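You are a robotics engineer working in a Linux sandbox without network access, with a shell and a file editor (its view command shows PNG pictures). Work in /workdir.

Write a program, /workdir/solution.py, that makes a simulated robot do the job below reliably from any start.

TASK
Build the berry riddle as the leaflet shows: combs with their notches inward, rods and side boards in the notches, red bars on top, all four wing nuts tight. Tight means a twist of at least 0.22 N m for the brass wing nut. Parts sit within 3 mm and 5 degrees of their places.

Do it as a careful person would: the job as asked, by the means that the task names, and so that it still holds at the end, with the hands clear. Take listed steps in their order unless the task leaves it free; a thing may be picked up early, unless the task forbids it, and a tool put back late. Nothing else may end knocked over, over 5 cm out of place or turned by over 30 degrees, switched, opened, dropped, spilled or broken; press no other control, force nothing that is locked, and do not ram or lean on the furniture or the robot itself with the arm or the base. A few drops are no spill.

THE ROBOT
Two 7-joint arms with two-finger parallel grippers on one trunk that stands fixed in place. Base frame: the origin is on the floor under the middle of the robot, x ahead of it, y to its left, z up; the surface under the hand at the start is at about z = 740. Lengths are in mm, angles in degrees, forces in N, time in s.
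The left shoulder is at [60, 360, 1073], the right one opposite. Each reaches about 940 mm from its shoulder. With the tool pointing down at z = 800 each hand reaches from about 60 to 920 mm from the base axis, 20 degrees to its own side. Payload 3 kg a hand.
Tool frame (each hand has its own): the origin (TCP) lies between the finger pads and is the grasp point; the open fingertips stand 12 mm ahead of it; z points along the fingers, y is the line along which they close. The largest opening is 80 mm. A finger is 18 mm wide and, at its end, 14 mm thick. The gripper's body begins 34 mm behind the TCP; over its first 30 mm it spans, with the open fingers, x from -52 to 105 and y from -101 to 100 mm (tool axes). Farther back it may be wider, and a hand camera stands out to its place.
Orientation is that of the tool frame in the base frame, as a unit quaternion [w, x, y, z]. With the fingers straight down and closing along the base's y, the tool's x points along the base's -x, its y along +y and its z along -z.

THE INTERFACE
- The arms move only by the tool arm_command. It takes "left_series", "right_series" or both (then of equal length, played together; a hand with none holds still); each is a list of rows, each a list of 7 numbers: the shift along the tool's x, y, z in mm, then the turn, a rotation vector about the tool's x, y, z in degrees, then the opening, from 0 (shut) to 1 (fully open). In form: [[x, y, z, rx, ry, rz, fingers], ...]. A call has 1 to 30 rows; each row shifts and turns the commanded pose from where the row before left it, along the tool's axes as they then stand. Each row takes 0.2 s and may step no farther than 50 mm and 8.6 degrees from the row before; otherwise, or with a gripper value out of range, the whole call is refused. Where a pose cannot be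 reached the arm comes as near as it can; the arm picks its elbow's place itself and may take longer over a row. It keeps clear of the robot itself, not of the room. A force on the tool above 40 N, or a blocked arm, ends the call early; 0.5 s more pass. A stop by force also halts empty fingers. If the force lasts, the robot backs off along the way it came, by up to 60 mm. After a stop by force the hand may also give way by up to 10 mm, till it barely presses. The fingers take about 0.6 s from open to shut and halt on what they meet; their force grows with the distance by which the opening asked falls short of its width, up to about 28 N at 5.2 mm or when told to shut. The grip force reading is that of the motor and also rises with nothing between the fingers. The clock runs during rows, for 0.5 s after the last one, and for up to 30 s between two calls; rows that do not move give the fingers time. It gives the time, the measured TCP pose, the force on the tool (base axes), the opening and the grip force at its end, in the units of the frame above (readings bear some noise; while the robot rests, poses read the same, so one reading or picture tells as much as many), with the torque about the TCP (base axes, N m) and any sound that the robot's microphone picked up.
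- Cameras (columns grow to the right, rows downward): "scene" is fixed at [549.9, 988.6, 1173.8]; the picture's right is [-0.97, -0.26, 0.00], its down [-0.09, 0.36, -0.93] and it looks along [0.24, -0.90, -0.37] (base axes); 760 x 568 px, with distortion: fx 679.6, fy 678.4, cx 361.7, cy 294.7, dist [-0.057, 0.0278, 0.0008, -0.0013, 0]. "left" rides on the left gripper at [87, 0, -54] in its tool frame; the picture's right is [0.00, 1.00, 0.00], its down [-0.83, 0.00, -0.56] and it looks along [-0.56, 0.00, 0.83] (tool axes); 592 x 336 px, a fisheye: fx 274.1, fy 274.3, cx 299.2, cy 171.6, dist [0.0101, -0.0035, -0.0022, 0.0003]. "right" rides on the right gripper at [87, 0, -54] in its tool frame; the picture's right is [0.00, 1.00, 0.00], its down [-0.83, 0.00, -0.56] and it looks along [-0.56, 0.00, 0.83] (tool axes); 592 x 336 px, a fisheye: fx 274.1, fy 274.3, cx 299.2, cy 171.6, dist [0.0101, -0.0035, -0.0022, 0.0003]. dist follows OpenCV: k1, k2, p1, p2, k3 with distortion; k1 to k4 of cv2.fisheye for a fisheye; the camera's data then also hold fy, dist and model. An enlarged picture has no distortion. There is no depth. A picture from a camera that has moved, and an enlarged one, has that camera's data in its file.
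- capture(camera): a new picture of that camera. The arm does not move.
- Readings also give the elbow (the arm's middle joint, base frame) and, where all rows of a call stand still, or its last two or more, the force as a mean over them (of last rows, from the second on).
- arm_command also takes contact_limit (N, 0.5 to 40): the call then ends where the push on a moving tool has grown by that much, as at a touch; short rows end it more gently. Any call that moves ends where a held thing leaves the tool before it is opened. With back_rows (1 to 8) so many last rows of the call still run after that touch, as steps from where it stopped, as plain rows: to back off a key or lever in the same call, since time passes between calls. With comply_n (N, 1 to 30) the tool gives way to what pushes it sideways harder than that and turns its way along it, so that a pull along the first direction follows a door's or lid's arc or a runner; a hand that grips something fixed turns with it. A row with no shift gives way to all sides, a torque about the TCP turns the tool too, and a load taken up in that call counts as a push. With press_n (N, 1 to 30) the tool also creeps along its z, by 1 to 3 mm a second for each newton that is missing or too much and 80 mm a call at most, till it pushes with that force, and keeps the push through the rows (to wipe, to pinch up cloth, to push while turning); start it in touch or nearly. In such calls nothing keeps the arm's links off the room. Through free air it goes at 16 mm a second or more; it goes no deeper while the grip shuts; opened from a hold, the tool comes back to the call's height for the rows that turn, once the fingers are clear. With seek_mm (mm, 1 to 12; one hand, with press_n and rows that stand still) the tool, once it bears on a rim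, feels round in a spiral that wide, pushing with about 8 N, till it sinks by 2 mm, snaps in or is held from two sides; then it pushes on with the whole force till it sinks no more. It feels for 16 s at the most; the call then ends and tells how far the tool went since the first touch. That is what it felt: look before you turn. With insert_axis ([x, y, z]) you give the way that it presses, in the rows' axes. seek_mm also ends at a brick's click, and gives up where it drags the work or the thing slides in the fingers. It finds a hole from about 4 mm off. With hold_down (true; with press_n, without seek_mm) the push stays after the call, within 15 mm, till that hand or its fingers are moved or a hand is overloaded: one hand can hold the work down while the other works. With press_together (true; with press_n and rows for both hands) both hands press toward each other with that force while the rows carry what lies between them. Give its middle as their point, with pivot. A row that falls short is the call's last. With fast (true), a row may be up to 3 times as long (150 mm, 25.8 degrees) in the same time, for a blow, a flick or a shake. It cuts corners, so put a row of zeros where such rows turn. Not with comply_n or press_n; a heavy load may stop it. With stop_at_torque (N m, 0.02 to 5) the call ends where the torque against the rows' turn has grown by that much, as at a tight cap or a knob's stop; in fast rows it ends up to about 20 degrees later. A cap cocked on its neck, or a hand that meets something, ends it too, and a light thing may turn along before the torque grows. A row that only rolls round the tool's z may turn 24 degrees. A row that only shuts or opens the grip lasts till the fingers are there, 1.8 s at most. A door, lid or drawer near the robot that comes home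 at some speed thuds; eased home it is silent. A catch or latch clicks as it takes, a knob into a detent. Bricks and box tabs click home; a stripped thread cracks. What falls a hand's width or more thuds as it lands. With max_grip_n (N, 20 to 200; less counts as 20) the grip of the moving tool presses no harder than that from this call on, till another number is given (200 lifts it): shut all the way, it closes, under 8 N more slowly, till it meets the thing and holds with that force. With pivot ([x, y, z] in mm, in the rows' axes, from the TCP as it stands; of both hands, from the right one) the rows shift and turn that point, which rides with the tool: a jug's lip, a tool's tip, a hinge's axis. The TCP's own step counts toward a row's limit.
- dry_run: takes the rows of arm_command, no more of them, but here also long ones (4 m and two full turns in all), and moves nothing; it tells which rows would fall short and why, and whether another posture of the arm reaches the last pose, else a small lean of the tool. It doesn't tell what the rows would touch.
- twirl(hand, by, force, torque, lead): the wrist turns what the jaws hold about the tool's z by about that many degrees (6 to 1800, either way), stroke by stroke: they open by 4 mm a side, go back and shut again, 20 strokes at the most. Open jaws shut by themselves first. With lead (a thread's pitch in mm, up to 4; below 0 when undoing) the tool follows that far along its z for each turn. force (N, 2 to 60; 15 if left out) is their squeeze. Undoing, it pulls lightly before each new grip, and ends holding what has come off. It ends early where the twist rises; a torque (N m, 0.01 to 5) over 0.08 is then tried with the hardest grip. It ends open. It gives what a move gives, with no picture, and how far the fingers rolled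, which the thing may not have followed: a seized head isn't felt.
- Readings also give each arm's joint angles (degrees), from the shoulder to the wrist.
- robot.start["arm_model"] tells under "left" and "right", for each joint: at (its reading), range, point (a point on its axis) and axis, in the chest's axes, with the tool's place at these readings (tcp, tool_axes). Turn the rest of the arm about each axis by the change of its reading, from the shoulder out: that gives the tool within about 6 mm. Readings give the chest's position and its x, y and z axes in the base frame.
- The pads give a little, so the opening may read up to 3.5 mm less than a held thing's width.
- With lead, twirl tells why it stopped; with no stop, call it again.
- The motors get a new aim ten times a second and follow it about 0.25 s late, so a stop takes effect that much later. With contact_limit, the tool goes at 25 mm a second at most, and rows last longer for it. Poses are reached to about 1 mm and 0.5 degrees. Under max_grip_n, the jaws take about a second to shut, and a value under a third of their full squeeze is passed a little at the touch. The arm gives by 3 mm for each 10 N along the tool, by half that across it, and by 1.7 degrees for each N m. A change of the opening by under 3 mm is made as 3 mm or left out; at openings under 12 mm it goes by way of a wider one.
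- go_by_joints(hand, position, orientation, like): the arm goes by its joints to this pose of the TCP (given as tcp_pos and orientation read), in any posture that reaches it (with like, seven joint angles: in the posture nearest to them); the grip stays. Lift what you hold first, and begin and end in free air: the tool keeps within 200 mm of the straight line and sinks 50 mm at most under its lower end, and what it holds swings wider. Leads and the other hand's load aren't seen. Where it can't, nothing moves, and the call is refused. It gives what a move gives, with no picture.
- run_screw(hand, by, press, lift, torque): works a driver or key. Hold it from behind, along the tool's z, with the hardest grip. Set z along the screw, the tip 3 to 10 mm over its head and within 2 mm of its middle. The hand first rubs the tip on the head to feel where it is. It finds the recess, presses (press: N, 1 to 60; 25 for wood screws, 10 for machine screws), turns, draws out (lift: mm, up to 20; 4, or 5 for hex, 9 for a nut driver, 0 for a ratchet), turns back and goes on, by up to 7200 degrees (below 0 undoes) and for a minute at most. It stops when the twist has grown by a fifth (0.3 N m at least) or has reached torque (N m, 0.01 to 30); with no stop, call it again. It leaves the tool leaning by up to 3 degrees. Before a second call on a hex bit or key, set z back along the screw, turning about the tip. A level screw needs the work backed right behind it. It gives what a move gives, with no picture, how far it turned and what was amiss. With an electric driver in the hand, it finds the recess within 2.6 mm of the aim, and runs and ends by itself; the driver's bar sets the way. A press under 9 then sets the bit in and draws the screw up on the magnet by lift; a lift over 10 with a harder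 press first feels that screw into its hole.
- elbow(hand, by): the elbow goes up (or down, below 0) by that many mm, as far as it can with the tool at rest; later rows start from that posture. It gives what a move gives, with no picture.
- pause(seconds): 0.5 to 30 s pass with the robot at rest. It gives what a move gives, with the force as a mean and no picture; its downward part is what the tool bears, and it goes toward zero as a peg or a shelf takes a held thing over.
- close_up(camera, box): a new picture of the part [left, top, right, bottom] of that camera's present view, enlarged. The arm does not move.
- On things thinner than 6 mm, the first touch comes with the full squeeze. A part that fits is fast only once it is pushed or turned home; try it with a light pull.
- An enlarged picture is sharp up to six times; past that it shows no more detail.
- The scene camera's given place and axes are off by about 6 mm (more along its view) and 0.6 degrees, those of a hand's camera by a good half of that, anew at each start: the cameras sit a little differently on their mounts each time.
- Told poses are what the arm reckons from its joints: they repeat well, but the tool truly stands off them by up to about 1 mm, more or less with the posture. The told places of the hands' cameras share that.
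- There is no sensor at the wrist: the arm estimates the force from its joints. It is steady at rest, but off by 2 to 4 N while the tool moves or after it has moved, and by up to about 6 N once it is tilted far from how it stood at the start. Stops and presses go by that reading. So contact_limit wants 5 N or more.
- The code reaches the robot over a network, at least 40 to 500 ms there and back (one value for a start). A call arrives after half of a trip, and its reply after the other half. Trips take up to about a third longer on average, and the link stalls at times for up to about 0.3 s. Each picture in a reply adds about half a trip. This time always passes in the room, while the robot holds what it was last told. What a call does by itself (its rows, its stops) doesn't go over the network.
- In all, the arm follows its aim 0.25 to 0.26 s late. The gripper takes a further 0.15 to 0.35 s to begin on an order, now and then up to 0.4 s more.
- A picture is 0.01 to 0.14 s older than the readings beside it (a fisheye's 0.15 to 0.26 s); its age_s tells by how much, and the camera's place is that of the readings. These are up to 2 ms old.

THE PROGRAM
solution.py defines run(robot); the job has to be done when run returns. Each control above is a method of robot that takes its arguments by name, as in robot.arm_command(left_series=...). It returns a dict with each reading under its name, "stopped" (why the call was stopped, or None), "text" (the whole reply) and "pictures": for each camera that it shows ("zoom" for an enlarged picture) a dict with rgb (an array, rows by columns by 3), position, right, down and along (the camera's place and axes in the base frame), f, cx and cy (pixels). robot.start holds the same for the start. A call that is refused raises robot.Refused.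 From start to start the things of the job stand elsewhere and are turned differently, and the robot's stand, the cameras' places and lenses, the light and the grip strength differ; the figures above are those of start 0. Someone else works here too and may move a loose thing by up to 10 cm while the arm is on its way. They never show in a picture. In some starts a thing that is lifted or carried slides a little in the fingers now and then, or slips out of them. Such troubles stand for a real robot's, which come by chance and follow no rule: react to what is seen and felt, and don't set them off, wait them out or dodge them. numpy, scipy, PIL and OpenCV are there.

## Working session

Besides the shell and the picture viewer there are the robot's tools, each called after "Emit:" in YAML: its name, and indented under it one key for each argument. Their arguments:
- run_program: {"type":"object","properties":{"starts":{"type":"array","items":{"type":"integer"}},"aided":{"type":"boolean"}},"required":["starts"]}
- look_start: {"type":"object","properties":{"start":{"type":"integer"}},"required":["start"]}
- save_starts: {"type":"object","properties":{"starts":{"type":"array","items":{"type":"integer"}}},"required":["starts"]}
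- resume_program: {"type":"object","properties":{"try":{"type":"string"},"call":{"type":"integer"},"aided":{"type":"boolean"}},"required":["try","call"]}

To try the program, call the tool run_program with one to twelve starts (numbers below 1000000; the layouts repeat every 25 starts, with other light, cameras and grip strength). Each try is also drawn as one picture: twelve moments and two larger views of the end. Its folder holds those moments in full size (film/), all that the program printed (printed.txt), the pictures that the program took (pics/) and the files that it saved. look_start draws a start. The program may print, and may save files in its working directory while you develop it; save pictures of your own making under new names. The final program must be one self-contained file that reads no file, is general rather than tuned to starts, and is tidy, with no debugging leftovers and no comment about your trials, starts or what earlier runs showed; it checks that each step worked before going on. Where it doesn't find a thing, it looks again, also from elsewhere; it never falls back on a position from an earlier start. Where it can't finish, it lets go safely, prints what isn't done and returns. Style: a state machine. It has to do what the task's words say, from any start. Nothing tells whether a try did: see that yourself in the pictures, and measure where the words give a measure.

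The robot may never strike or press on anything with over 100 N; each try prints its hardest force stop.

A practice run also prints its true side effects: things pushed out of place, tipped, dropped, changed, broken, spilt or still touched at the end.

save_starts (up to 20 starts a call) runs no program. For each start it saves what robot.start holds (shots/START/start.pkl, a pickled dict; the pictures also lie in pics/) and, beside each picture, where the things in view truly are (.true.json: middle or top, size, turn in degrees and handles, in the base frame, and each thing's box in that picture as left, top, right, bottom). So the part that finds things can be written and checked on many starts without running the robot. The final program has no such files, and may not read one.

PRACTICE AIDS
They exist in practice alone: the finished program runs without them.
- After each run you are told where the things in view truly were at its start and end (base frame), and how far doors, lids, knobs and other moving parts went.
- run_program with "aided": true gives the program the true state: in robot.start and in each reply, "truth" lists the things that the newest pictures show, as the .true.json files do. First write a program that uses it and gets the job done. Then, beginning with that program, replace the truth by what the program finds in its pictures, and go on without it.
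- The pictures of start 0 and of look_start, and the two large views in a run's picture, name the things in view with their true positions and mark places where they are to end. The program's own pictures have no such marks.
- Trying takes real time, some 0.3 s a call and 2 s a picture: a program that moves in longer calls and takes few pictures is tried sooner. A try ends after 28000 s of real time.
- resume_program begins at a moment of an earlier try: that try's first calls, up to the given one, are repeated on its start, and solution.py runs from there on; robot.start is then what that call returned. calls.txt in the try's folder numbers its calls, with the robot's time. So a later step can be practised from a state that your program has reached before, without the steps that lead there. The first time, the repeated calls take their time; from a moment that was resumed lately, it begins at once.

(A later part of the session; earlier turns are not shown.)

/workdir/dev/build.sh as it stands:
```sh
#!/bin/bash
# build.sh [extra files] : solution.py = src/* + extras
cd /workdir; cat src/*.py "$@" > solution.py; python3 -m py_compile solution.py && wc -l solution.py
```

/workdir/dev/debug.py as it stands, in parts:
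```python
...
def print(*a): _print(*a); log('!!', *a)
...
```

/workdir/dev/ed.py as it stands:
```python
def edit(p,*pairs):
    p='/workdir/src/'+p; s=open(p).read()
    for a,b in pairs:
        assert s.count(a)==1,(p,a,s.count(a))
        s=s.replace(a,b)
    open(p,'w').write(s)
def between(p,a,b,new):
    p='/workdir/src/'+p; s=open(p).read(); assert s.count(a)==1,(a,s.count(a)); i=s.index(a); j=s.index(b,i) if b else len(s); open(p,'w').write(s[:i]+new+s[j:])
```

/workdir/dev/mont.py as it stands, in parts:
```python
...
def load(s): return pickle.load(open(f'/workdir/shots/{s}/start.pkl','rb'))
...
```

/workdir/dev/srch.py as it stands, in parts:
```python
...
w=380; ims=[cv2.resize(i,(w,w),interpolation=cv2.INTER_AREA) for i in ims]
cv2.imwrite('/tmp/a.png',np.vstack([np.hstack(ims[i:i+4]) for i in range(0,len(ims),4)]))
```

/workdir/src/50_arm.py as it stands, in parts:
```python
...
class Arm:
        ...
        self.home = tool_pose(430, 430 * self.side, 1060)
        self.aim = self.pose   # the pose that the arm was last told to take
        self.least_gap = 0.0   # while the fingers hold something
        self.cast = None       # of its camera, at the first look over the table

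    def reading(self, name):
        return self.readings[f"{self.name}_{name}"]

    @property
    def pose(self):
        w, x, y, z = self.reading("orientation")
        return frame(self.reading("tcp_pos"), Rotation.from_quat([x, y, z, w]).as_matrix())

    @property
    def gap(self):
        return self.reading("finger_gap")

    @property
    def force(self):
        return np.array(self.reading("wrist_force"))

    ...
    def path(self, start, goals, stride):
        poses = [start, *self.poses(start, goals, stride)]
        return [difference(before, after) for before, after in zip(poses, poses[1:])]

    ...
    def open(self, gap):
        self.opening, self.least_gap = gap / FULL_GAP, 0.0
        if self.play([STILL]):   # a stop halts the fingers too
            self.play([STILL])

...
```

```bash
cd /workdir; sed -i 's/\btrials\b/guesses/g' src/30_vision.py; grep -n "guesses" src/*.py | cut -c1-170; cat > /tmp/e.py <<'EOF'
import sys; sys.path.insert(0,'dev')
from ed import edit
edit('50_arm.py',
('''    @property
    def force(self):
        return np.array(self.reading("wrist_force"))

''',''))
EOF
python3 /tmp/e.py; echo "Arm.force = property(lambda self: np.array(self.reading('wrist_force')))" >> dev/debug.py; dev/build.sh; grep -n "force" solution.py | head; grep -n "^\s*#\|  # " solution.py | cut -c1-200 | grep -v "# -----" | head -120; rm -rf old/src_ctx10a; cp -r src old/src_ctx10a; cp solution.py old/solution_ctx10a.py
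```

```text
src/30_vision.py:159:    guesses = random.uniform(-1, 1, (2500, 6))
src/30_vision.py:160:    guesses[0] = 0
src/30_vision.py:169:        places = np.clip(guesses.astype(np.float32) @ slopes.T + half + 0.5, 0, 2 * half).astype(np.int32)
src/30_vision.py:170:        total = score.ravel()[places + rows] @ weights - 0.004 * (guesses ** 2 * (np.array(reach) > 0)).sum(1)
src/30_vision.py:171:        best = guesses[np.argsort(-total)[:30]]
src/30_vision.py:174:        guesses = np.concatenate([best, leaps, np.repeat(best, 30, 0) + random.normal(0, width, (900, 6))])
src/45_search.py:73:    def guesses(self, pose):
src/45_search.py:103:                fits = [fit(self.views, self.shape, guess, STRAY_REACH[self.shape], others=self.solids) for guess in self.guesses(pose)]
2390 solution.py
149:# Each part's frame lies in the middle of its underside (a rod's on its axis), x along it, z up.
171:        self.edges = np.zeros((0, 4, 3))   # point, tangent and the normals of the two faces
172:        self.rounds = np.zeros((0, 7))     # point on a cylinder's axis, the axis, the radius
174:        self.cores = np.zeros((0, 2, 3))   # what hides the part's own edges
356:# The gripper's body, the camera and the wrist, in the tool's frame.
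451:        if len(rim):  # A crease that runs right beside the outline cannot be told from it.
495:    support: float = 0.0   # the share of the visible edge points that the pictures bear out
496:    points: int = 0        # and their number
514:    # The few points that tell of some direction (the ends of a rod, say) count for more.
573:    if shape is COMB and 0.35 < best.support < 0.85:   # it fits fairly well one notch off
620:# The height of the top, and the rectangles (weight, length, width) that add up to that top and to its surround.
631:# The rolls at which a toppled part comes to rest; with its ends swapped, they give all the ways that it can lie.
834:        if shape is ROD and best.pose[2, 3] < TABLE_Z + RACK_HEIGHT:   # a board that is seen on edge looks much like it
966:        if shape is BOARD:   # its upper edge in one view is easily matched with its lower one in another
1006:TRAVEL_Z = TABLE_Z + 145   # a carried part clears the studs
1007:TRAVEL_X = 770.0           # and the leaflet
1009:EASY_POSTURE = [0, -15, 0, 135, 0, 60, 0]   # the joints' angles at home
1043:        self.aim = self.pose   # the pose that the arm was last told to take
1044:        self.least_gap = 0.0   # while the fingers hold something
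1045:        self.cast = None       # of its camera, at the first look over the table
1090:            if start[2, 2] < -0.9999 and np.linalg.norm(lean) < 0.5:   # a row that only rolls may be longer
1152:        miss = difference(self.aim, self.pose)   # after a stop, the robot's aim is known only roughly
1189:        if self.play([STILL]):   # a stop halts the fingers too
1220:    width: float        # between the pads
1221:    heights: tuple      # of the TCP over the pivot
1222:    offsets: tuple      # of the TCP from the part's middle toward the camera; the first is the best
1225:    cost: float = 0.0   # a grip that costs is only for moving a part on the table
1226:    rolls: tuple = (0,)  # of the part, when it lies right for this grip
1227:    pivot: float = 0.0  # the height in the part's frame about which it is rolled
1266:PLAY = np.array([1.3, 1.3, 0, 0, 0, 0.7])   # of a part in its seat
1269:RUN_UP = 5.0   # of the fingers, before they push a part
1275:    place: np.ndarray   # in the base's frame
1277:    twist: float = 0.0  # that a nut has been seen to bear
1296:    grasp: np.ndarray   # the tool in the part's frame
1298:    gap: float          # of the open fingers
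1299:    roll: float = 0.0   # with which the part is set down
1302:    short: float = 0.0  # how far above its seat the part has to be let go
1303:    onward: "Move" = None  # the move of the other hand, which takes the part over
1355:        self.site = None               # where the base is to stand while the riddle is built
1356:        self.free = None               # the cells on which nothing fixed stands
1357:        self.fixed = np.zeros((0, 3))  # points of the rack and the leaflet
1726:MEETING = (680, 0, TRAVEL_Z + 20)   # where the hands pass a part over
1730:# How far a part may lie from where it is thought to be: along its x, y, z and about them.
1733:# The same for a carried part, in the tool's axes.
1736:# Where the aim goes at each further attempt at a seat, along the tool's x and y.
1740:PLAIN_TIP, PITCH = 5.5, 1.0   # a nut slides so far on to its stud before the thread takes it
1741:TURNING_Z = TABLE_Z + 95.2    # the fingers hold the hub all the way down, and stay clear of the bar
1742:WING_GAP = 47.0               # the open fingers pass round the wings
1743:TIGHT = 0.33                  # N m: the 0.22 that is asked, and half as much again
1751:        self.arm = self.arms[0]   # the one over the table
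1754:        self.move = None          # the move under way
1755:        self.held = None          # the carried part in the tool's frame
1756:        self.origin = None        # where it was taken from
1757:        self.attempts = 0         # at the present seat
1759:        self.surveys = 0          # since the last part was built in
1761:        self.unsure = False       # of where the loose parts lie
1762:        self.riddle_seen = True   # at the last look for it
1763:        self.mishap = None        # where the hand was at the last setback
1764:        self.unseen = []          # the parts that the last survey did not find again
1765:        self.overview = None      # the survey, while parts are being searched for
1766:        self.places = []          # where to search, along the table
1990:            if seat.shape is NUT and self.unsure:   # one may have slipped on to its stud
2200:            play = np.array([1, shape is NUT, 0, 0, 0, 0])   # a comb or a bar hides the stud's top
2221:        ends = [near_end, -near_end] if shape in (COMB, BAR) else [near_end]   # a thin part's far end is not measured well
```

Emit:
run_program:
  starts: [100,101,102,103,104,105,106,107,108,109,110,111]
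  aided: false

```text
start 100: the program ran to its end; ended at 2145 s after 1240 calls; force stops 1, the hardest at 40 N; side effects: none; picture: runs/037_start100/film.png
truly, at the start (base frame, mm): riddle base middle [838.0, -4.0, 785.0], turned -72.0 degrees; birch rod middle [825.0, 480.0, 746.0], turned -19.0 degrees; birch rod middle [770.0, 388.0, 758.0], turned 0.0 degrees; birch rod middle [770.0, 347.0, 758.0], turned 0.0 degrees; birch rod middle [770.0, 304.0, 758.0], turned 0.0 degrees; birch rod middle [770.0, 263.0, 758.0], turned 0.0 degrees; birch rod middle [770.0, 222.0, 758.0], turned 0.0 degrees; birch rod middle [770.0, 183.0, 758.0], turned 0.0 degrees; notched comb middle [800.0, -193.0, 750.0], turned -86.0 degrees; side board middle [631.0, 22.0, 759.0], turned -79.0 degrees; clamp bar middle [815.0, -286.0, 753.0], turned -90.0 degrees; notched comb middle [820.0, -241.0, 750.0], turned 90.0 degrees; side board middle [678.0, -30.0, 759.0], turned -90.0 degrees; clamp bar middle [878.0, -379.0, 753.0], turned -55.0 degrees; brass wing nut middle [609.0, -181.0, 750.0], turned -18.0 degrees; brass wing nut middle [659.0, -246.0, 750.0], turned -3.0 degrees
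truly, at the end (base frame, mm): riddle base middle [679.0, -2.0, 785.0], turned -91.0 degrees; birch rod middle [731.0, -3.0, 786.0], turned -91.0 degrees; birch rod middle [697.0, -3.0, 786.0], turned -91.0 degrees; birch rod middle [663.0, -2.0, 786.0], turned -91.0 degrees; birch rod middle [629.0, -2.0, 786.0], turned -91.0 degrees; birch rod middle [713.0, -3.0, 786.0], turned -91.0 degrees; birch rod middle [646.0, -1.0, 786.0], turned 89.0 degrees; birch rod middle [679.0, -3.0, 786.0], turned 89.0 degrees; notched comb middle [677.0, -121.0, 782.0], turned -91.0 degrees; side board middle [613.0, -1.0, 799.0], turned -91.0 degrees; clamp bar middle [677.0, -121.0, 805.0], turned -91.0 degrees; notched comb middle [682.0, 117.0, 782.0], turned 89.0 degrees; side board middle [745.0, -3.0, 799.0], turned -91.0 degrees; clamp bar middle [681.0, 116.0, 805.0], turned -91.0 degrees; brass wing nut middle [595.0, -119.0, 828.0], turned 13.0 degrees; brass wing nut middle [630.0, -172.0, 750.0], turned 60.0 degrees
PARK: the nut met something over the table
PARK: the nut met something over the table
PICK: the right hand was stopped: stopped in row 10 (right hand): the force on the tool changed by as much as was asked; the commanded pose now lies on the row's line, as far along as the tool got
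PICK: the right hand was stopped: stopped in row 10 (right hand): the force on the tool changed by as much as was asked; the commanded pose now lies on the row's line, as far along as the tool got
PICK: the right hand was stopped: stopped in row 10 (right hand): the force on the tool changed by as much as was asked; the commanded pose now lies on the row's line, as far along as the tool got
no way is found to fetch the next part
no way is found to fetch the next part
A nut is tight, at 0.64 N m.
A nut is tight, at 0.51 N m.
Not done: a nut is not in its place.
A nut is tight, at 0.62 N m.

start 101: the program ran to its end; ended at 1388 s after 751 calls; force stops 0; side effects: none; picture: runs/037_start101/film.png
truly, at the start (base frame, mm): riddle base middle [831.0, 17.0, 785.0], turned -97.0 degrees; birch rod middle [763.0, 466.0, 746.0], turned -3.0 degrees; birch rod middle [778.0, 388.0, 758.0], turned 0.0 degrees; birch rod middle [770.0, 347.0, 758.0], turned 0.0 degrees; birch rod middle [770.0, 304.0, 758.0], turned 0.0 degrees; birch rod middle [770.0, 263.0, 758.0], turned 0.0 degrees; birch rod middle [770.0, 222.0, 758.0], turned 0.0 degrees; birch rod middle [770.0, 183.0, 758.0], turned 0.0 degrees; notched comb middle [806.0, -191.0, 750.0], turned -90.0 degrees; side board middle [614.0, -93.0, 759.0], turned -90.0 degrees; clamp bar middle [814.0, -298.0, 753.0], turned -88.0 degrees; notched comb middle [818.0, -247.0, 750.0], turned 88.0 degrees; side board middle [666.0, -36.0, 759.0], turned -79.0 degrees; clamp bar middle [875.0, -398.0, 753.0], turned -69.0 degrees; brass wing nut middle [654.0, -222.0, 750.0], turned 1.0 degrees; brass wing nut middle [655.0, -266.0, 750.0], turned 0.0 degrees
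truly, at the end (base frame, mm): riddle base middle [682.0, 4.0, 785.0], turned -90.0 degrees; birch rod middle [734.0, 3.0, 786.0], turned -90.0 degrees; birch rod middle [700.0, 3.0, 786.0], turned -90.0 degrees; birch rod middle [666.0, 3.0, 786.0], turned -90.0 degrees; birch rod middle [632.0, 3.0, 786.0], turned -90.0 degrees; birch rod middle [717.0, 3.0, 786.0], turned -90.0 degrees; birch rod middle [683.0, 2.0, 786.0], turned 90.0 degrees; birch rod middle [649.0, 3.0, 786.0], turned 90.0 degrees; notched comb middle [683.0, -116.0, 782.0], turned -90.0 degrees; side board middle [749.0, 3.0, 799.0], turned -90.0 degrees; clamp bar middle [681.0, -116.0, 805.0], turned -90.0 degrees; notched comb middle [683.0, 122.0, 782.0], turned 90.0 degrees; side board middle [617.0, 3.0, 799.0], turned -90.0 degrees; clamp bar middle [682.0, 122.0, 805.0], turned -90.0 degrees; brass wing nut middle [766.0, 121.0, 828.0], turned -43.0 degrees; brass wing nut middle [600.0, 122.0, 828.0], turned -13.0 degrees
A nut is tight, at 0.69 N m.
A nut is tight, at 0.41 N m.
A nut is tight, at 0.51 N m.
A nut is tight, at 0.43 N m.

start 102: the program ran to its end; ended at 1371 s after 733 calls; force stops 0; side effects: none; picture: runs/037_start102/film.png
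truly, at the start (base frame, mm): riddle base middle [854.0, -14.0, 785.0], turned -81.0 degrees; birch rod middle [770.0, 429.0, 758.0], turned 0.0 degrees; birch rod middle [770.0, 388.0, 758.0], turned 0.0 degrees; birch rod middle [770.0, 347.0, 758.0], turned 0.0 degrees; birch rod middle [770.0, 304.0, 758.0], turned 0.0 degrees; birch rod middle [770.0, 263.0, 758.0], turned 0.0 degrees; birch rod middle [770.0, 222.0, 758.0], turned 0.0 degrees; birch rod middle [770.0, 183.0, 758.0], turned 0.0 degrees; notched comb middle [811.0, -201.0, 750.0], turned -90.0 degrees; side board middle [635.0, -56.0, 759.0], turned -98.0 degrees; clamp bar middle [812.0, -296.0, 753.0], turned -89.0 degrees; notched comb middle [813.0, -244.0, 750.0], turned 92.0 degrees; side board middle [687.0, -2.0, 759.0], turned -87.0 degrees; clamp bar middle [855.0, -398.0, 753.0], turned -68.0 degrees; brass wing nut middle [667.0, -227.0, 750.0], turned -4.0 degrees; brass wing nut middle [659.0, -282.0, 750.0], turned -6.0 degrees
truly, at the end (base frame, mm): riddle base middle [683.0, -2.0, 785.0], turned -90.0 degrees; birch rod middle [734.0, -3.0, 786.0], turned -90.0 degrees; birch rod middle [700.0, -3.0, 786.0], turned -90.0 degrees; birch rod middle [666.0, -2.0, 786.0], turned -90.0 degrees; birch rod middle [632.0, -2.0, 786.0], turned -90.0 degrees; birch rod middle [717.0, -3.0, 786.0], turned -90.0 degrees; birch rod middle [683.0, -3.0, 786.0], turned -90.0 degrees; birch rod middle [649.0, -3.0, 786.0], turned -90.0 degrees; notched comb middle [683.0, -121.0, 782.0], turned -90.0 degrees; side board middle [749.0, -2.0, 799.0], turned -90.0 degrees; clamp bar middle [684.0, -121.0, 805.0], turned -90.0 degrees; notched comb middle [683.0, 117.0, 782.0], turned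 90.0 degrees; side board middle [617.0, -2.0, 799.0], turned -90.0 degrees; clamp bar middle [683.0, 117.0, 805.0], turned -90.0 degrees; brass wing nut middle [767.0, 116.0, 828.0], turned -49.0 degrees; brass wing nut middle [601.0, 116.0, 828.0], turned -21.0 degrees
A nut is tight, at 0.44 N m.
A nut is tight, at 0.66 N m.
A nut is tight, at 0.47 N m.
A nut is tight, at 0.45 N m.

start 103: the program ran to its end; ended at 1381 s after 784 calls; force stops 1, the hardest at 40 N; side effects: none; picture: runs/037_start103/film.png
truly, at the start (base frame, mm): riddle base middle [868.0, 9.0, 785.0], turned -96.0 degrees; birch rod middle [752.0, 464.0, 746.0], turned 8.0 degrees; birch rod middle [770.0, 388.0, 758.0], turned 0.0 degrees; birch rod middle [770.0, 347.0, 758.0], turned 0.0 degrees; birch rod middle [770.0, 304.0, 758.0], turned 0.0 degrees; birch rod middle [776.0, 264.0, 758.0], turned 0.0 degrees; birch rod middle [770.0, 222.0, 758.0], turned 0.0 degrees; birch rod middle [770.0, 183.0, 758.0], turned 0.0 degrees; notched comb middle [844.0, -183.0, 750.0], turned -89.0 degrees; side board middle [612.0, -29.0, 759.0], turned -96.0 degrees; clamp bar middle [890.0, -309.0, 753.0], turned -88.0 degrees; notched comb middle [844.0, -233.0, 750.0], turned 87.0 degrees; side board middle [673.0, 1.0, 759.0], turned -78.0 degrees; clamp bar middle [828.0, -395.0, 753.0], turned -83.0 degrees; brass wing nut middle [683.0, -174.0, 750.0], turned 15.0 degrees; brass wing nut middle [652.0, -262.0, 750.0], turned 23.0 degrees
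truly, at the end (base frame, mm): riddle base middle [685.0, 3.0, 785.0], turned -91.0 degrees; birch rod middle [702.0, 2.0, 786.0], turned -91.0 degrees; birch rod middle [737.0, 2.0, 786.0], turned -91.0 degrees; birch rod middle [669.0, 3.0, 786.0], turned -91.0 degrees; birch rod middle [635.0, 3.0, 786.0], turned -91.0 degrees; birch rod middle [720.0, 2.0, 786.0], turned -91.0 degrees; birch rod middle [685.0, 3.0, 786.0], turned -91.0 degrees; birch rod middle [652.0, 3.0, 786.0], turned -91.0 degrees; notched comb middle [683.0, -116.0, 782.0], turned -91.0 degrees; side board middle [751.0, 2.0, 799.0], turned -91.0 degrees; clamp bar middle [687.0, 121.0, 805.0], turned -91.0 degrees; notched comb middle [688.0, 121.0, 782.0], turned 89.0 degrees; side board middle [620.0, 4.0, 799.0], turned -91.0 degrees; clamp bar middle [683.0, -116.0, 805.0], turned -91.0 degrees; brass wing nut middle [770.0, 120.0, 828.0], turned 25.0 degrees; brass wing nut middle [601.0, -114.0, 828.0], turned -17.0 degrees
A nut is tight, at 0.48 N m.
A nut is tight, at 0.56 N m.
A nut is tight, at 0.48 N m.
A nut is tight, at 0.52 N m.

start 104: the program ran to its end; ended at 1540 s after 755 calls; force stops 0; side effects: none; picture: runs/037_start104/film.png
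truly, at the start (base frame, mm): riddle base middle [838.0, -14.0, 785.0], turned -89.0 degrees; birch rod middle [770.0, 429.0, 758.0], turned 0.0 degrees; birch rod middle [770.0, 388.0, 758.0], turned 0.0 degrees; birch rod middle [770.0, 347.0, 758.0], turned 0.0 degrees; birch rod middle [770.0, 304.0, 758.0], turned 0.0 degrees; birch rod middle [770.0, 263.0, 758.0], turned 0.0 degrees; birch rod middle [770.0, 222.0, 758.0], turned 0.0 degrees; birch rod middle [770.0, 183.0, 758.0], turned 0.0 degrees; notched comb middle [839.0, -190.0, 750.0], turned -84.0 degrees; side board middle [614.0, -60.0, 759.0], turned -81.0 degrees; clamp bar middle [795.0, -299.0, 753.0], turned -97.0 degrees; notched comb middle [820.0, -241.0, 750.0], turned 90.0 degrees; side board middle [683.0, 20.0, 759.0], turned -99.0 degrees; clamp bar middle [941.0, -378.0, 753.0], turned -103.0 degrees; brass wing nut middle [705.0, -193.0, 750.0], turned -23.0 degrees; brass wing nut middle [627.0, -267.0, 750.0], turned 19.0 degrees
truly, at the end (base frame, mm): riddle base middle [683.0, -2.0, 785.0], turned -90.0 degrees; birch rod middle [733.0, -1.0, 786.0], turned -90.0 degrees; birch rod middle [699.0, -1.0, 786.0], turned -90.0 degrees; birch rod middle [665.0, -1.0, 786.0], turned -90.0 degrees; birch rod middle [631.0, -1.0, 786.0], turned -90.0 degrees; birch rod middle [716.0, -2.0, 786.0], turned -90.0 degrees; birch rod middle [648.0, -2.0, 786.0], turned 90.0 degrees; birch rod middle [683.0, -1.0, 786.0], turned 90.0 degrees; notched comb middle [682.0, -121.0, 782.0], turned -90.0 degrees; side board middle [748.0, -2.0, 799.0], turned -90.0 degrees; clamp bar middle [683.0, -121.0, 805.0], turned -90.0 degrees; notched comb middle [683.0, 117.0, 782.0], turned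 90.0 degrees; side board middle [617.0, -2.0, 799.0], turned -90.0 degrees; clamp bar middle [683.0, 116.0, 805.0], turned -90.0 degrees; brass wing nut middle [600.0, -120.0, 828.0], turned 21.0 degrees; brass wing nut middle [766.0, -120.0, 828.0], turned -17.0 degrees
A nut is tight, at 0.51 N m.
A nut is tight, at 0.41 N m.
A nut is tight, at 0.42 N m.
A nut is tight, at 0.37 N m.

start 105: the program ran to its end; ended at 1515 s after 772 calls; force stops 0; side effects: none; picture: runs/037_start105/film.png
truly, at the start (base frame, mm): riddle base middle [854.0, -3.0, 785.0], turned -101.0 degrees; birch rod middle [757.0, 474.0, 746.0], turned 13.0 degrees; birch rod middle [770.0, 388.0, 758.0], turned 0.0 degrees; birch rod middle [770.0, 347.0, 758.0], turned 0.0 degrees; birch rod middle [763.0, 306.0, 758.0], turned 0.0 degrees; birch rod middle [770.0, 263.0, 758.0], turned 0.0 degrees; birch rod middle [770.0, 222.0, 758.0], turned 0.0 degrees; birch rod middle [770.0, 183.0, 758.0], turned 0.0 degrees; notched comb middle [818.0, -188.0, 750.0], turned -92.0 degrees; side board middle [623.0, -46.0, 759.0], turned -98.0 degrees; clamp bar middle [846.0, -292.0, 753.0], turned -85.0 degrees; notched comb middle [833.0, -239.0, 750.0], turned 92.0 degrees; side board middle [680.0, 13.0, 759.0], turned -90.0 degrees; clamp bar middle [834.0, -364.0, 753.0], turned -98.0 degrees; brass wing nut middle [628.0, -226.0, 750.0], turned 18.0 degrees; brass wing nut middle [634.0, -276.0, 750.0], turned -2.0 degrees
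truly, at the end (base frame, mm): riddle base middle [682.0, 1.0, 785.0], turned -91.0 degrees; birch rod middle [665.0, 0.0, 786.0], turned -90.0 degrees; birch rod middle [733.0, 0.0, 786.0], turned -90.0 degrees; birch rod middle [699.0, 0.0, 786.0], turned -90.0 degrees; birch rod middle [631.0, 1.0, 786.0], turned -90.0 degrees; birch rod middle [716.0, 0.0, 786.0], turned -90.0 degrees; birch rod middle [682.0, 0.0, 786.0], turned 90.0 degrees; birch rod middle [648.0, 0.0, 786.0], turned 90.0 degrees; notched comb middle [682.0, -118.0, 782.0], turned -91.0 degrees; side board middle [748.0, 0.0, 799.0], turned -90.0 degrees; clamp bar middle [682.0, 120.0, 805.0], turned -91.0 degrees; notched comb middle [682.0, 118.0, 782.0], turned 90.0 degrees; side board middle [616.0, 0.0, 799.0], turned -90.0 degrees; clamp bar middle [682.0, -117.0, 805.0], turned -90.0 degrees; brass wing nut middle [766.0, 118.0, 828.0], turned -12.0 degrees; brass wing nut middle [600.0, 119.0, 828.0], turned -17.0 degrees
A nut is tight, at 0.65 N m.
A nut is tight, at 0.36 N m.
A nut is tight, at 0.44 N m.
A nut is tight, at 0.59 N m.

start 106: the program ran to its end; ended at 2149 s after 1053 calls; force stops 0; side effects: none; picture: runs/037_start106/film.png
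truly, at the start (base frame, mm): riddle base middle [854.0, -8.0, 785.0], turned -91.0 degrees; birch rod middle [798.0, 481.0, 746.0], turned -5.0 degrees; birch rod middle [770.0, 388.0, 758.0], turned 0.0 degrees; birch rod middle [770.0, 347.0, 758.0], turned 0.0 degrees; birch rod middle [770.0, 304.0, 758.0], turned 0.0 degrees; birch rod middle [770.0, 263.0, 758.0], turned 0.0 degrees; birch rod middle [770.0, 222.0, 758.0], turned 0.0 degrees; birch rod middle [770.0, 183.0, 758.0], turned 0.0 degrees; notched comb middle [839.0, -194.0, 750.0], turned -90.0 degrees; side board middle [707.0, -60.0, 759.0], turned -90.0 degrees; clamp bar middle [808.0, -306.0, 753.0], turned -95.0 degrees; notched comb middle [852.0, -245.0, 750.0], turned 91.0 degrees; side board middle [633.0, 19.0, 759.0], turned -86.0 degrees; clamp bar middle [889.0, -396.0, 753.0], turned -72.0 degrees; brass wing nut middle [642.0, -221.0, 750.0], turned 23.0 degrees; brass wing nut middle [705.0, -211.0, 750.0], turned 9.0 degrees
truly, at the end (base frame, mm): riddle base middle [684.0, -1.0, 785.0], turned -91.0 degrees; birch rod middle [735.0, -2.0, 786.0], turned -91.0 degrees; birch rod middle [701.0, -2.0, 786.0], turned -91.0 degrees; birch rod middle [668.0, -1.0, 786.0], turned -91.0 degrees; birch rod middle [719.0, -3.0, 786.0], turned 89.0 degrees; birch rod middle [634.0, -1.0, 786.0], turned -91.0 degrees; birch rod middle [685.0, -2.0, 786.0], turned -91.0 degrees; birch rod middle [650.0, -2.0, 786.0], turned -91.0 degrees; notched comb middle [683.0, -120.0, 782.0], turned -91.0 degrees; side board middle [619.0, 0.0, 799.0], turned -91.0 degrees; clamp bar middle [683.0, -120.0, 805.0], turned -91.0 degrees; notched comb middle [686.0, 118.0, 782.0], turned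 89.0 degrees; side board middle [750.0, -3.0, 799.0], turned -91.0 degrees; clamp bar middle [686.0, 117.0, 805.0], turned -91.0 degrees; brass wing nut middle [599.0, -118.0, 828.0], turned -37.0 degrees; brass wing nut middle [768.0, 116.0, 828.0], turned -7.0 degrees
PICK: the part has slipped out of the right hand
PICK: the part has slipped out of the left hand
PICK: a rod has been moved
PICK: a rod has been moved
APPROACH: the part has slipped out of the right hand
A nut is tight, at 0.44 N m.
A nut is tight, at 0.40 N m.
A nut is tight, at 0.41 N m.
A nut is tight, at 0.74 N m.

start 107: the program ran to its end; ended at 1555 s after 781 calls; force stops 0; side effects: none; picture: runs/037_start107/film.png
truly, at the start (base frame, mm): riddle base middle [846.0, -14.0, 785.0], turned -87.0 degrees; birch rod middle [773.0, 470.0, 746.0], turned 6.0 degrees; birch rod middle [770.0, 388.0, 758.0], turned 0.0 degrees; birch rod middle [770.0, 347.0, 758.0], turned 0.0 degrees; birch rod middle [770.0, 304.0, 758.0], turned 0.0 degrees; birch rod middle [781.0, 264.0, 758.0], turned 0.0 degrees; birch rod middle [770.0, 222.0, 758.0], turned 0.0 degrees; birch rod middle [770.0, 183.0, 758.0], turned 0.0 degrees; notched comb middle [814.0, -201.0, 750.0], turned -90.0 degrees; side board middle [607.0, -27.0, 759.0], turned -84.0 degrees; clamp bar middle [854.0, -302.0, 753.0], turned -89.0 degrees; notched comb middle [813.0, -255.0, 750.0], turned 91.0 degrees; side board middle [708.0, -32.0, 759.0], turned -92.0 degrees; clamp bar middle [845.0, -371.0, 753.0], turned -93.0 degrees; brass wing nut middle [678.0, -208.0, 750.0], turned -8.0 degrees; brass wing nut middle [673.0, -273.0, 750.0], turned 22.0 degrees
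truly, at the end (base frame, mm): riddle base middle [682.0, 0.0, 785.0], turned -90.0 degrees; birch rod middle [733.0, -1.0, 786.0], turned -90.0 degrees; birch rod middle [699.0, 0.0, 786.0], turned -90.0 degrees; birch rod middle [665.0, -1.0, 786.0], turned -90.0 degrees; birch rod middle [631.0, 0.0, 786.0], turned -90.0 degrees; birch rod middle [716.0, -1.0, 786.0], turned -90.0 degrees; birch rod middle [648.0, 0.0, 786.0], turned 90.0 degrees; birch rod middle [682.0, 0.0, 786.0], turned 90.0 degrees; notched comb middle [683.0, -120.0, 782.0], turned -90.0 degrees; side board middle [748.0, -2.0, 799.0], turned -90.0 degrees; clamp bar middle [681.0, 119.0, 805.0], turned -90.0 degrees; notched comb middle [682.0, 119.0, 782.0], turned 90.0 degrees; side board middle [616.0, 0.0, 799.0], turned -90.0 degrees; clamp bar middle [681.0, -119.0, 805.0], turned -90.0 degrees; brass wing nut middle [765.0, 117.0, 828.0], turned -40.0 degrees; brass wing nut middle [599.0, 118.0, 828.0], turned 20.0 degrees
PICK: the comb is not where it was
A nut is tight, at 0.54 N m.
A nut is tight, at 0.34 N m.
A nut is tight, at 0.83 N m.
A nut is tight, at 0.45 N m.

start 108: the program ran to its end; ended at 1502 s after 745 calls; force stops 0; side effects: none; picture: runs/037_start108/film.png
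truly, at the start (base frame, mm): riddle base middle [834.0, -7.0, 785.0], turned -83.0 degrees; birch rod middle [772.0, 466.0, 746.0], turned -7.0 degrees; birch rod middle [770.0, 388.0, 758.0], turned 0.0 degrees; birch rod middle [770.0, 347.0, 758.0], turned 0.0 degrees; birch rod middle [770.0, 304.0, 758.0], turned 0.0 degrees; birch rod middle [781.0, 263.0, 758.0], turned 0.0 degrees; birch rod middle [770.0, 222.0, 758.0], turned 0.0 degrees; birch rod middle [770.0, 183.0, 758.0], turned 0.0 degrees; notched comb middle [836.0, -191.0, 750.0], turned -93.0 degrees; side board middle [618.0, -33.0, 759.0], turned -97.0 degrees; clamp bar middle [812.0, -283.0, 753.0], turned -89.0 degrees; notched comb middle [820.0, -241.0, 750.0], turned 90.0 degrees; side board middle [680.0, -38.0, 759.0], turned -94.0 degrees; clamp bar middle [889.0, -335.0, 753.0], turned -86.0 degrees; brass wing nut middle [686.0, -196.0, 750.0], turned 32.0 degrees; brass wing nut middle [655.0, -272.0, 750.0], turned 19.0 degrees
truly, at the end (base frame, mm): riddle base middle [682.0, -2.0, 785.0], turned -90.0 degrees; birch rod middle [734.0, -3.0, 786.0], turned -91.0 degrees; birch rod middle [700.0, -3.0, 786.0], turned -90.0 degrees; birch rod middle [666.0, -3.0, 786.0], turned -90.0 degrees; birch rod middle [632.0, -3.0, 786.0], turned -90.0 degrees; birch rod middle [717.0, -3.0, 786.0], turned -90.0 degrees; birch rod middle [649.0, -2.0, 786.0], turned 90.0 degrees; birch rod middle [683.0, -3.0, 786.0], turned 90.0 degrees; notched comb middle [682.0, -121.0, 782.0], turned -90.0 degrees; side board middle [617.0, -1.0, 799.0], turned -91.0 degrees; clamp bar middle [681.0, -121.0, 805.0], turned -90.0 degrees; notched comb middle [684.0, 117.0, 782.0], turned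 90.0 degrees; side board middle [749.0, -2.0, 799.0], turned -90.0 degrees; clamp bar middle [683.0, 116.0, 805.0], turned -91.0 degrees; brass wing nut middle [766.0, 115.0, 828.0], turned -30.0 degrees; brass wing nut middle [600.0, 116.0, 828.0], turned 14.0 degrees
A nut is tight, at 0.49 N m.
A nut is tight, at 0.50 N m.
A nut is tight, at 0.66 N m.
A nut is tight, at 0.47 N m.

start 109: the program ran to its end; ended at 1476 s after 768 calls; force stops 0; side effects: none; picture: runs/037_start109/film.png
truly, at the start (base frame, mm): riddle base middle [801.0, -12.0, 785.0], turned -87.0 degrees; birch rod middle [797.0, 475.0, 746.0], turned -2.0 degrees; birch rod middle [770.0, 388.0, 758.0], turned 0.0 degrees; birch rod middle [770.0, 347.0, 758.0], turned 0.0 degrees; birch rod middle [770.0, 304.0, 758.0], turned 0.0 degrees; birch rod middle [770.0, 263.0, 758.0], turned 0.0 degrees; birch rod middle [770.0, 222.0, 758.0], turned 0.0 degrees; birch rod middle [770.0, 183.0, 758.0], turned 0.0 degrees; notched comb middle [849.0, -183.0, 750.0], turned -85.0 degrees; side board middle [613.0, -117.0, 759.0], turned -88.0 degrees; clamp bar middle [857.0, -295.0, 753.0], turned -84.0 degrees; notched comb middle [820.0, -241.0, 750.0], turned 90.0 degrees; side board middle [648.0, -26.0, 759.0], turned -91.0 degrees; clamp bar middle [807.0, -379.0, 753.0], turned -105.0 degrees; brass wing nut middle [657.0, -210.0, 750.0], turned -4.0 degrees; brass wing nut middle [676.0, -252.0, 750.0], turned -13.0 degrees
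truly, at the end (base frame, mm): riddle base middle [681.0, 0.0, 785.0], turned -91.0 degrees; birch rod middle [731.0, 0.0, 786.0], turned -91.0 degrees; birch rod middle [697.0, 0.0, 786.0], turned -91.0 degrees; birch rod middle [663.0, 1.0, 786.0], turned -91.0 degrees; birch rod middle [629.0, 0.0, 786.0], turned -91.0 degrees; birch rod middle [714.0, 0.0, 786.0], turned -91.0 degrees; birch rod middle [646.0, 0.0, 786.0], turned 89.0 degrees; birch rod middle [680.0, 1.0, 786.0], turned 89.0 degrees; notched comb middle [678.0, -119.0, 782.0], turned -91.0 degrees; side board middle [746.0, -1.0, 799.0], turned -91.0 degrees; clamp bar middle [683.0, 119.0, 805.0], turned -90.0 degrees; notched comb middle [681.0, 119.0, 782.0], turned 89.0 degrees; side board middle [614.0, 0.0, 799.0], turned -91.0 degrees; clamp bar middle [679.0, -119.0, 805.0], turned -91.0 degrees; brass wing nut middle [765.0, 117.0, 828.0], turned -45.0 degrees; brass wing nut middle [763.0, -119.0, 828.0], turned -44.0 degrees
A nut is tight, at 0.52 N m.
A nut is tight, at 0.47 N m.
A nut is tight, at 0.38 N m.
A nut is tight, at 0.39 N m.

start 110: the program ran to its end; ended at 1426 s after 794 calls; force stops 0; side effects: none; picture: runs/037_start110/film.png
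truly, at the start (base frame, mm): riddle base middle [806.0, -11.0, 785.0], turned -94.0 degrees; birch rod middle [891.0, 463.0, 746.0], turned -21.0 degrees; birch rod middle [770.0, 388.0, 758.0], turned 0.0 degrees; birch rod middle [770.0, 347.0, 758.0], turned 0.0 degrees; birch rod middle [770.0, 304.0, 758.0], turned 0.0 degrees; birch rod middle [770.0, 263.0, 758.0], turned 0.0 degrees; birch rod middle [770.0, 222.0, 758.0], turned 0.0 degrees; birch rod middle [770.0, 183.0, 758.0], turned 0.0 degrees; notched comb middle [844.0, -194.0, 750.0], turned -86.0 degrees; side board middle [624.0, 36.0, 759.0], turned -92.0 degrees; clamp bar middle [856.0, -291.0, 753.0], turned -91.0 degrees; notched comb middle [820.0, -241.0, 750.0], turned 90.0 degrees; side board middle [661.0, -37.0, 759.0], turned -86.0 degrees; clamp bar middle [839.0, -397.0, 753.0], turned -98.0 degrees; brass wing nut middle [620.0, -215.0, 750.0], turned -16.0 degrees; brass wing nut middle [708.0, -283.0, 750.0], turned 7.0 degrees
truly, at the end (base frame, mm): riddle base middle [681.0, -1.0, 785.0], turned -91.0 degrees; birch rod middle [647.0, -2.0, 786.0], turned -90.0 degrees; birch rod middle [732.0, -2.0, 786.0], turned -90.0 degrees; birch rod middle [698.0, -2.0, 786.0], turned -90.0 degrees; birch rod middle [664.0, -2.0, 786.0], turned -90.0 degrees; birch rod middle [630.0, -1.0, 786.0], turned -90.0 degrees; birch rod middle [681.0, -2.0, 786.0], turned 90.0 degrees; birch rod middle [715.0, -2.0, 786.0], turned 90.0 degrees; notched comb middle [681.0, -120.0, 782.0], turned -91.0 degrees; side board middle [615.0, -1.0, 799.0], turned -90.0 degrees; clamp bar middle [681.0, 118.0, 805.0], turned -91.0 degrees; notched comb middle [681.0, 117.0, 782.0], turned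 89.0 degrees; side board middle [747.0, -3.0, 799.0], turned -90.0 degrees; clamp bar middle [679.0, -120.0, 805.0], turned -91.0 degrees; brass wing nut middle [765.0, 116.0, 828.0], turned 159.0 degrees; brass wing nut middle [599.0, 118.0, 828.0], turned -15.0 degrees
A nut is tight, at 0.37 N m.
A nut is tight, at 0.49 N m.
A nut is tight, at 0.51 N m.
A nut is tight, at 0.51 N m.

start 111: the program ran to its end; ended at 1441 s after 779 calls; force stops 0; side effects: none; picture: runs/037_start111/film.png
truly, at the start (base frame, mm): riddle base middle [830.0, 19.0, 785.0], turned -87.0 degrees; birch rod middle [841.0, 477.0, 746.0], turned 24.0 degrees; birch rod middle [770.0, 388.0, 758.0], turned 0.0 degrees; birch rod middle [770.0, 347.0, 758.0], turned 0.0 degrees; birch rod middle [770.0, 304.0, 758.0], turned 0.0 degrees; birch rod middle [770.0, 263.0, 758.0], turned 0.0 degrees; birch rod middle [770.0, 222.0, 758.0], turned 0.0 degrees; birch rod middle [770.0, 183.0, 758.0], turned 0.0 degrees; notched comb middle [832.0, -189.0, 750.0], turned -82.0 degrees; side board middle [642.0, 26.0, 759.0], turned -86.0 degrees; clamp bar middle [811.0, -291.0, 753.0], turned -86.0 degrees; notched comb middle [820.0, -241.0, 750.0], turned 90.0 degrees; side board middle [695.0, -52.0, 759.0], turned -83.0 degrees; clamp bar middle [820.0, -371.0, 753.0], turned -72.0 degrees; brass wing nut middle [673.0, -225.0, 750.0], turned 18.0 degrees; brass wing nut middle [617.0, -165.0, 750.0], turned 30.0 degrees
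truly, at the end (base frame, mm): riddle base middle [681.0, 2.0, 785.0], turned -90.0 degrees; birch rod middle [714.0, 2.0, 786.0], turned -90.0 degrees; birch rod middle [731.0, 2.0, 786.0], turned -90.0 degrees; birch rod middle [697.0, 2.0, 786.0], turned -90.0 degrees; birch rod middle [663.0, 2.0, 786.0], turned -90.0 degrees; birch rod middle [629.0, 2.0, 786.0], turned -90.0 degrees; birch rod middle [680.0, 2.0, 786.0], turned 90.0 degrees; birch rod middle [646.0, 2.0, 786.0], turned 90.0 degrees; notched comb middle [679.0, -117.0, 782.0], turned -90.0 degrees; side board middle [614.0, 2.0, 799.0], turned -90.0 degrees; clamp bar middle [680.0, -117.0, 805.0], turned -90.0 degrees; notched comb middle [680.0, 121.0, 782.0], turned 90.0 degrees; side board middle [746.0, 2.0, 799.0], turned -90.0 degrees; clamp bar middle [681.0, 121.0, 805.0], turned -90.0 degrees; brass wing nut middle [764.0, 120.0, 828.0], turned -17.0 degrees; brass wing nut middle [763.0, -116.0, 828.0], turned 18.0 degrees
PICK: the part has slipped out of the right hand
A nut is tight, at 0.51 N m.
A nut is tight, at 0.52 N m.
A nut is tight, at 0.54 N m.
A nut is tight, at 0.53 N m.
```

View /workdir/runs/037_start100/film.png

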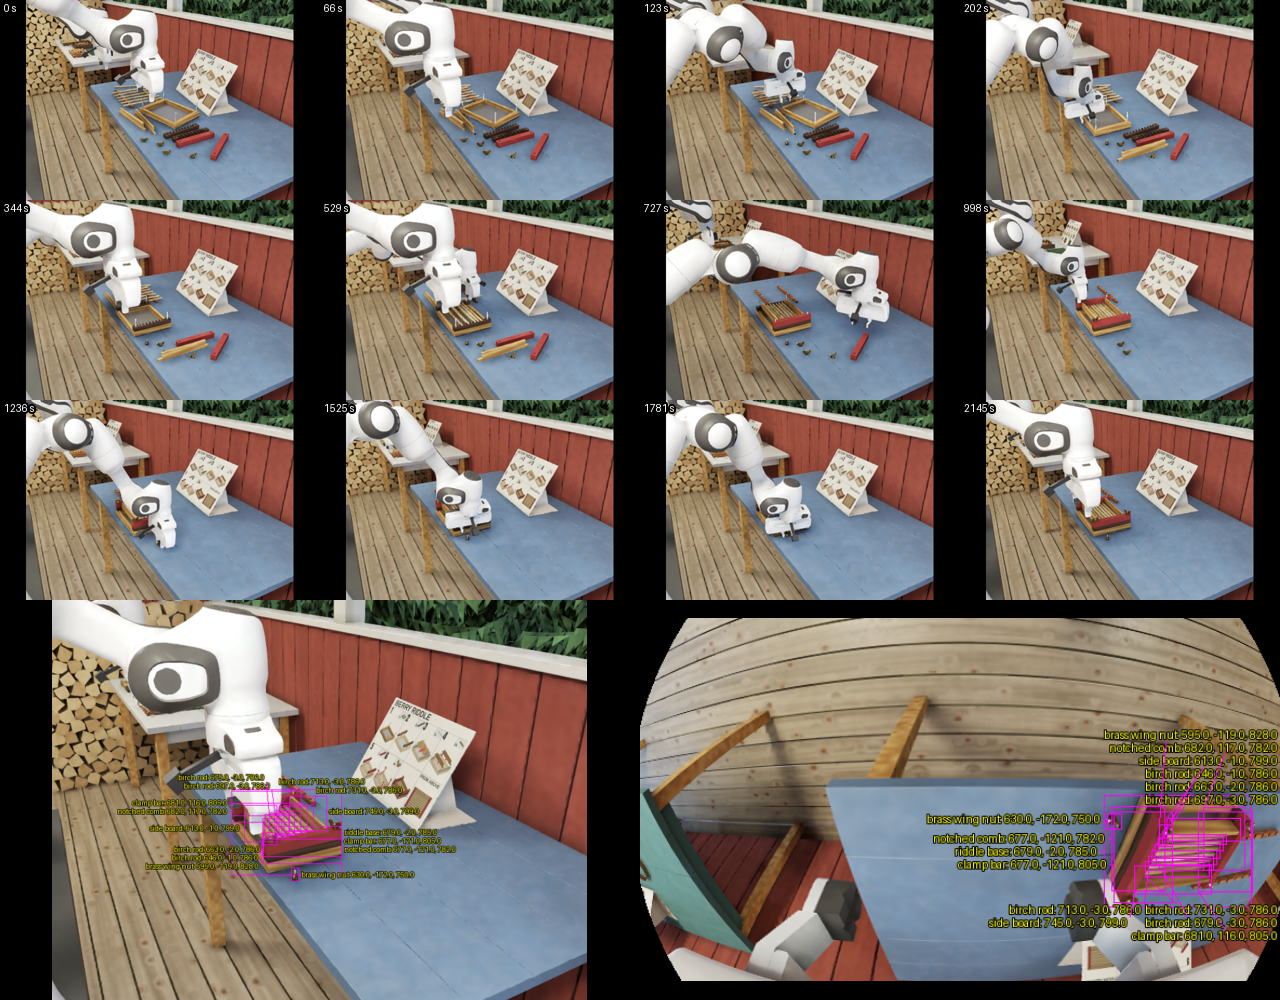

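```bash
cd /workdir; ls runs/037_start100 runs/037_start100/pics | head -20; ls runs/037_start100/pics | wc -l; grep -v "s arm_command$\|s close_up$" runs/037_start100/calls.txt | head -40; tail -3 runs/037_start100/calls.txt
```

```text
runs/037_start100:
calls.txt
film
film.png
pics
printed.txt
solution.py

runs/037_start100/pics:
000_left.json
000_left.png
000_right.json
000_right.png
000_scene.json
000_scene.png
003_zoom.json
003_zoom.png
006_zoom.json
006_zoom.png
008_zoom.json
678
1012 1767.2 s go_by_joints
1224 2113.1 s go_by_joints
1235 2135.0 s go_by_joints
1238 2140.8 s arm_command
1239 2141.0 s close_up
1240 2145.1 s arm_command
```

```bash
cd /workdir; python3 - <<'EOF'
import json,glob,numpy as np
calls={int(l.split()[0]):float(l.split()[1]) for l in open('runs/037_start100/calls.txt')}
fs=sorted(glob.glob('runs/037_start100/pics/*_zoom.json'),key=lambda f:int(f.split('/')[-1].split('_')[0]))
print(open(fs[5]).read()[:600])
out=[]
for f in fs:
    n=int(f.split('/')[-1].split('_')[0]); d=json.load(open(f))
    p=d.get('position') or d.get('camera',{}).get('position')
    out.append('%d:(%.0f %.0f %.0f)'%(n,*p))
print(' '.join(out[-215:]))
EOF
```

```text
{"position": [633.3, -60.1, 1083.3], "right": [0.0015, 1.0, 0.0023], "down": [0.8265, -0.0026, 0.5629], "along": [0.5629, 0.001, -0.8265], "f": 305.1, "cx": 213.1, "cy": 395.0, "age_s": 0.203}
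424:(605 -339 940) 426:(678 -118 968) 428:(745 -118 885) 431:(745 -118 874) 436:(734 -86 969) 438:(624 -145 969) 440:(694 -284 939) 443:(694 -284 852) 449:(695 -284 939) 451:(566 -0 969) 453:(558 -119 914) 456:(559 -120 892) 459:(558 -122 882) 464:(595 -57 968) 466:(536 53 968) 469:(772 -450 939) 471:(773 -450 852) 477:(773 -450 939) 479:(566 -1 968) 481:(553 117 914) 484:(553 116 891) 487:(553 117 882) 492:(595 -58 969) 494:(536 53 969) 497:(568 -282 939) 499:(568 -282 852) 505:(567 -282 939) 507:(623 -101 969) 509:(553 -194 910) 512:(551 -195 892) 514:(551 -196 892) 560:(514 -94 889) 565:(651 -395 939) 567:(652 -397 852) 573:(652 -397 939) 575:(623 -101 968) 577:(555 41 910) 581:(552 39 892) 583:(552 39 892) 639:(679 89 889) 643:(573 -278 940) 645:(572 -279 853) 651:(573 -279 940) 653:(564 -0 968) 655:(672 -120 910) 658:(674 -120 890) 660:(674 -120 890) 720:(751 -207 888) 724:(573 -238 939) 726:(573 -238 852) 733:(573 -239 938) 735:(576 -271 939) 741:(577 -270 939) 743:(571 -279 915) 745:(571 -279 828) 751:(571 -280 914) 753:(551 -256 914) 757:(552 -256 915) 761:(571 -278 915) 768:(734 -87 969) 770:(623 -144 969) 772:(558 -109 1124) 775:(647 -379 1124) 778:(648 109 1124) 780:(557 378 1125) 783:(606 -290 914) 785:(607 -291 828) 791:(607 -291 915) 793:(586 -270 914) 797:(586 -270 915) 803:(586 -270 915) 805:(586 -271 915) 807:(587 -271 828) 813:(586 -271 914) 815:(607 -294 915) 822:(606 -295 914) 824:(608 -295 914) 826:(607 -295 827) 832:(608 -294 914) 834:(616 -270 915) 840:(617 -270 914) 842:(616 -270 915) 844:(616 -270 827) 850:(616 -270 914) 852:(607 -294 914) 858:(607 -294 914) 860:(608 -295 914) 862:(609 -294 828) 869:(608 -295 914) 871:(617 -270 914) 877:(617 -271 914) 879:(617 -271 914) 881:(618 -271 828) 887:(617 -270 914) 889:(607 -294 915) 895:(606 -294 914) 897:(607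 -294 914) 899:(607 -292 828) 905:(606 -293 915) 907:(617 -268 914) 911:(617 -269 914) 917:(618 -269 914) 919:(618 -270 914) 922:(619 -271 828) 928:(619 -270 915) 930:(607 -293 915) 936:(607 -293 914) 938:(608 -294 915) 940:(608 -294 827) 946:(608 -293 914) 948:(617 -269 914) 954:(617 -269 914) 956:(616 -269 914) 958:(617 -269 828) 964:(617 -269 914) 966:(607 -294 914) 973:(606 -295 915) 975:(606 -294 915) 977:(606 -294 827) 984:(606 -294 914) 986:(618 -269 915) 990:(617 -268 915) 994:(606 -292 915) 1001:(733 -87 969) 1003:(622 -145 969) 1005:(558 -111 1123) 1007:(648 -381 1123) 1010:(650 110 1124) 1012:(557 380 1124) 1015:(605 -293 915) 1017:(606 -293 828) 1023:(606 -293 914) 1025:(587 -270 914) 1032:(586 -270 914) 1035:(637 -144 974) 1037:(635 -146 889) 1043:(635 -146 976) 1045:(656 -170 976) 1051:(656 -170 975) 1054:(605 -294 915) 1056:(606 -293 827) 1062:(606 -293 914) 1064:(616 -269 914) 1070:(617 -269 914) 1074:(616 -269 914) 1076:(617 -269 828) 1083:(616 -269 914) 1085:(606 -293 915) 1091:(606 -294 914) 1093:(606 -293 914) 1095:(607 -294 828) 1101:(606 -293 915) 1103:(616 -269 915) 1109:(616 -270 915) 1111:(616 -269 915) 1113:(616 -269 828) 1119:(617 -269 915) 1121:(606 -293 915) 1127:(606 -293 914) 1129:(607 -293 914) 1131:(607 -293 827) 1137:(606 -294 914) 1139:(616 -270 915) 1145:(616 -270 915) 1148:(616 -269 915) 1150:(616 -269 828) 1156:(616 -269 915) 1158:(606 -293 915) 1164:(606 -293 915) 1166:(607 -294 915) 1168:(607 -294 828) 1174:(607 -294 915) 1176:(616 -270 915) 1180:(617 -269 914) 1186:(617 -270 914) 1188:(617 -270 914) 1190:(617 -270 827) 1196:(617 -270 915) 1198:(607 -294 914) 1204:(607 -295 915) 1206:(607 -294 915) 1208:(607 -294 828) 1215:(607 -294 915) 1217:(616 -269 915) 1223:(617 -270 915) 1225:(617 -270 915) 1227:(616 -270 828) 1232:(732 -86 969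) 1234:(621 -145 969) 1236:(557 -110 1124) 1238:(648 -380 1123) 1241:(648 108 1125) 1243:(559 380 1125) 1246:(617 -269 914) 1248:(616 -269 827) 1253:(766 52 969) 1255:(823 -59 969) 1257:(519 -159 1084) 1259:(608 -429 1084) 1262:(608 160 1083) 1264:(518 429 1085) 1267:(617 -269 914) 1269:(617 -269 828) 1275:(626 85 968) 1277:(737 143 968) 1279:(588 -70 1153) 1281:(679 -340 1154) 1284:(679 70 1153) 1286:(588 340 1155) 1290:(627 84 969) 1292:(737 141 969) 1294:(648 110 1124) 1296:(558 380 1124) 1301:(558 -109 1124) 1303:(648 -380 1124)
```

```bash
cd /workdir; python3 - <<'EOF'
import cv2,numpy as np
ns=[724,726,733,735,741,743,745,751,753,757,761,783,785,791,803,807,813,815,824,826,832,840,842,844,1035,1037,1043,1051,1246,1248]
ims=[]
for n in ns:
    im=cv2.imread('runs/037_start100/pics/%03d_zoom.png'%n); s=min(256/im.shape[1],200/im.shape[0]); im=cv2.resize(im,None,fx=s,fy=s,interpolation=cv2.INTER_AREA)
    c=np.zeros((200,256,3),np.uint8); c[:im.shape[0],:im.shape[1]]=im; cv2.putText(c,str(n),(3,15),0,.5,(0,255,255),1); ims.append(c)
cv2.imwrite('/tmp/a.png',np.vstack([np.hstack(ims[i:i+6]) for i in range(0,30,6)]))
EOF
```

```text
(no output)
```

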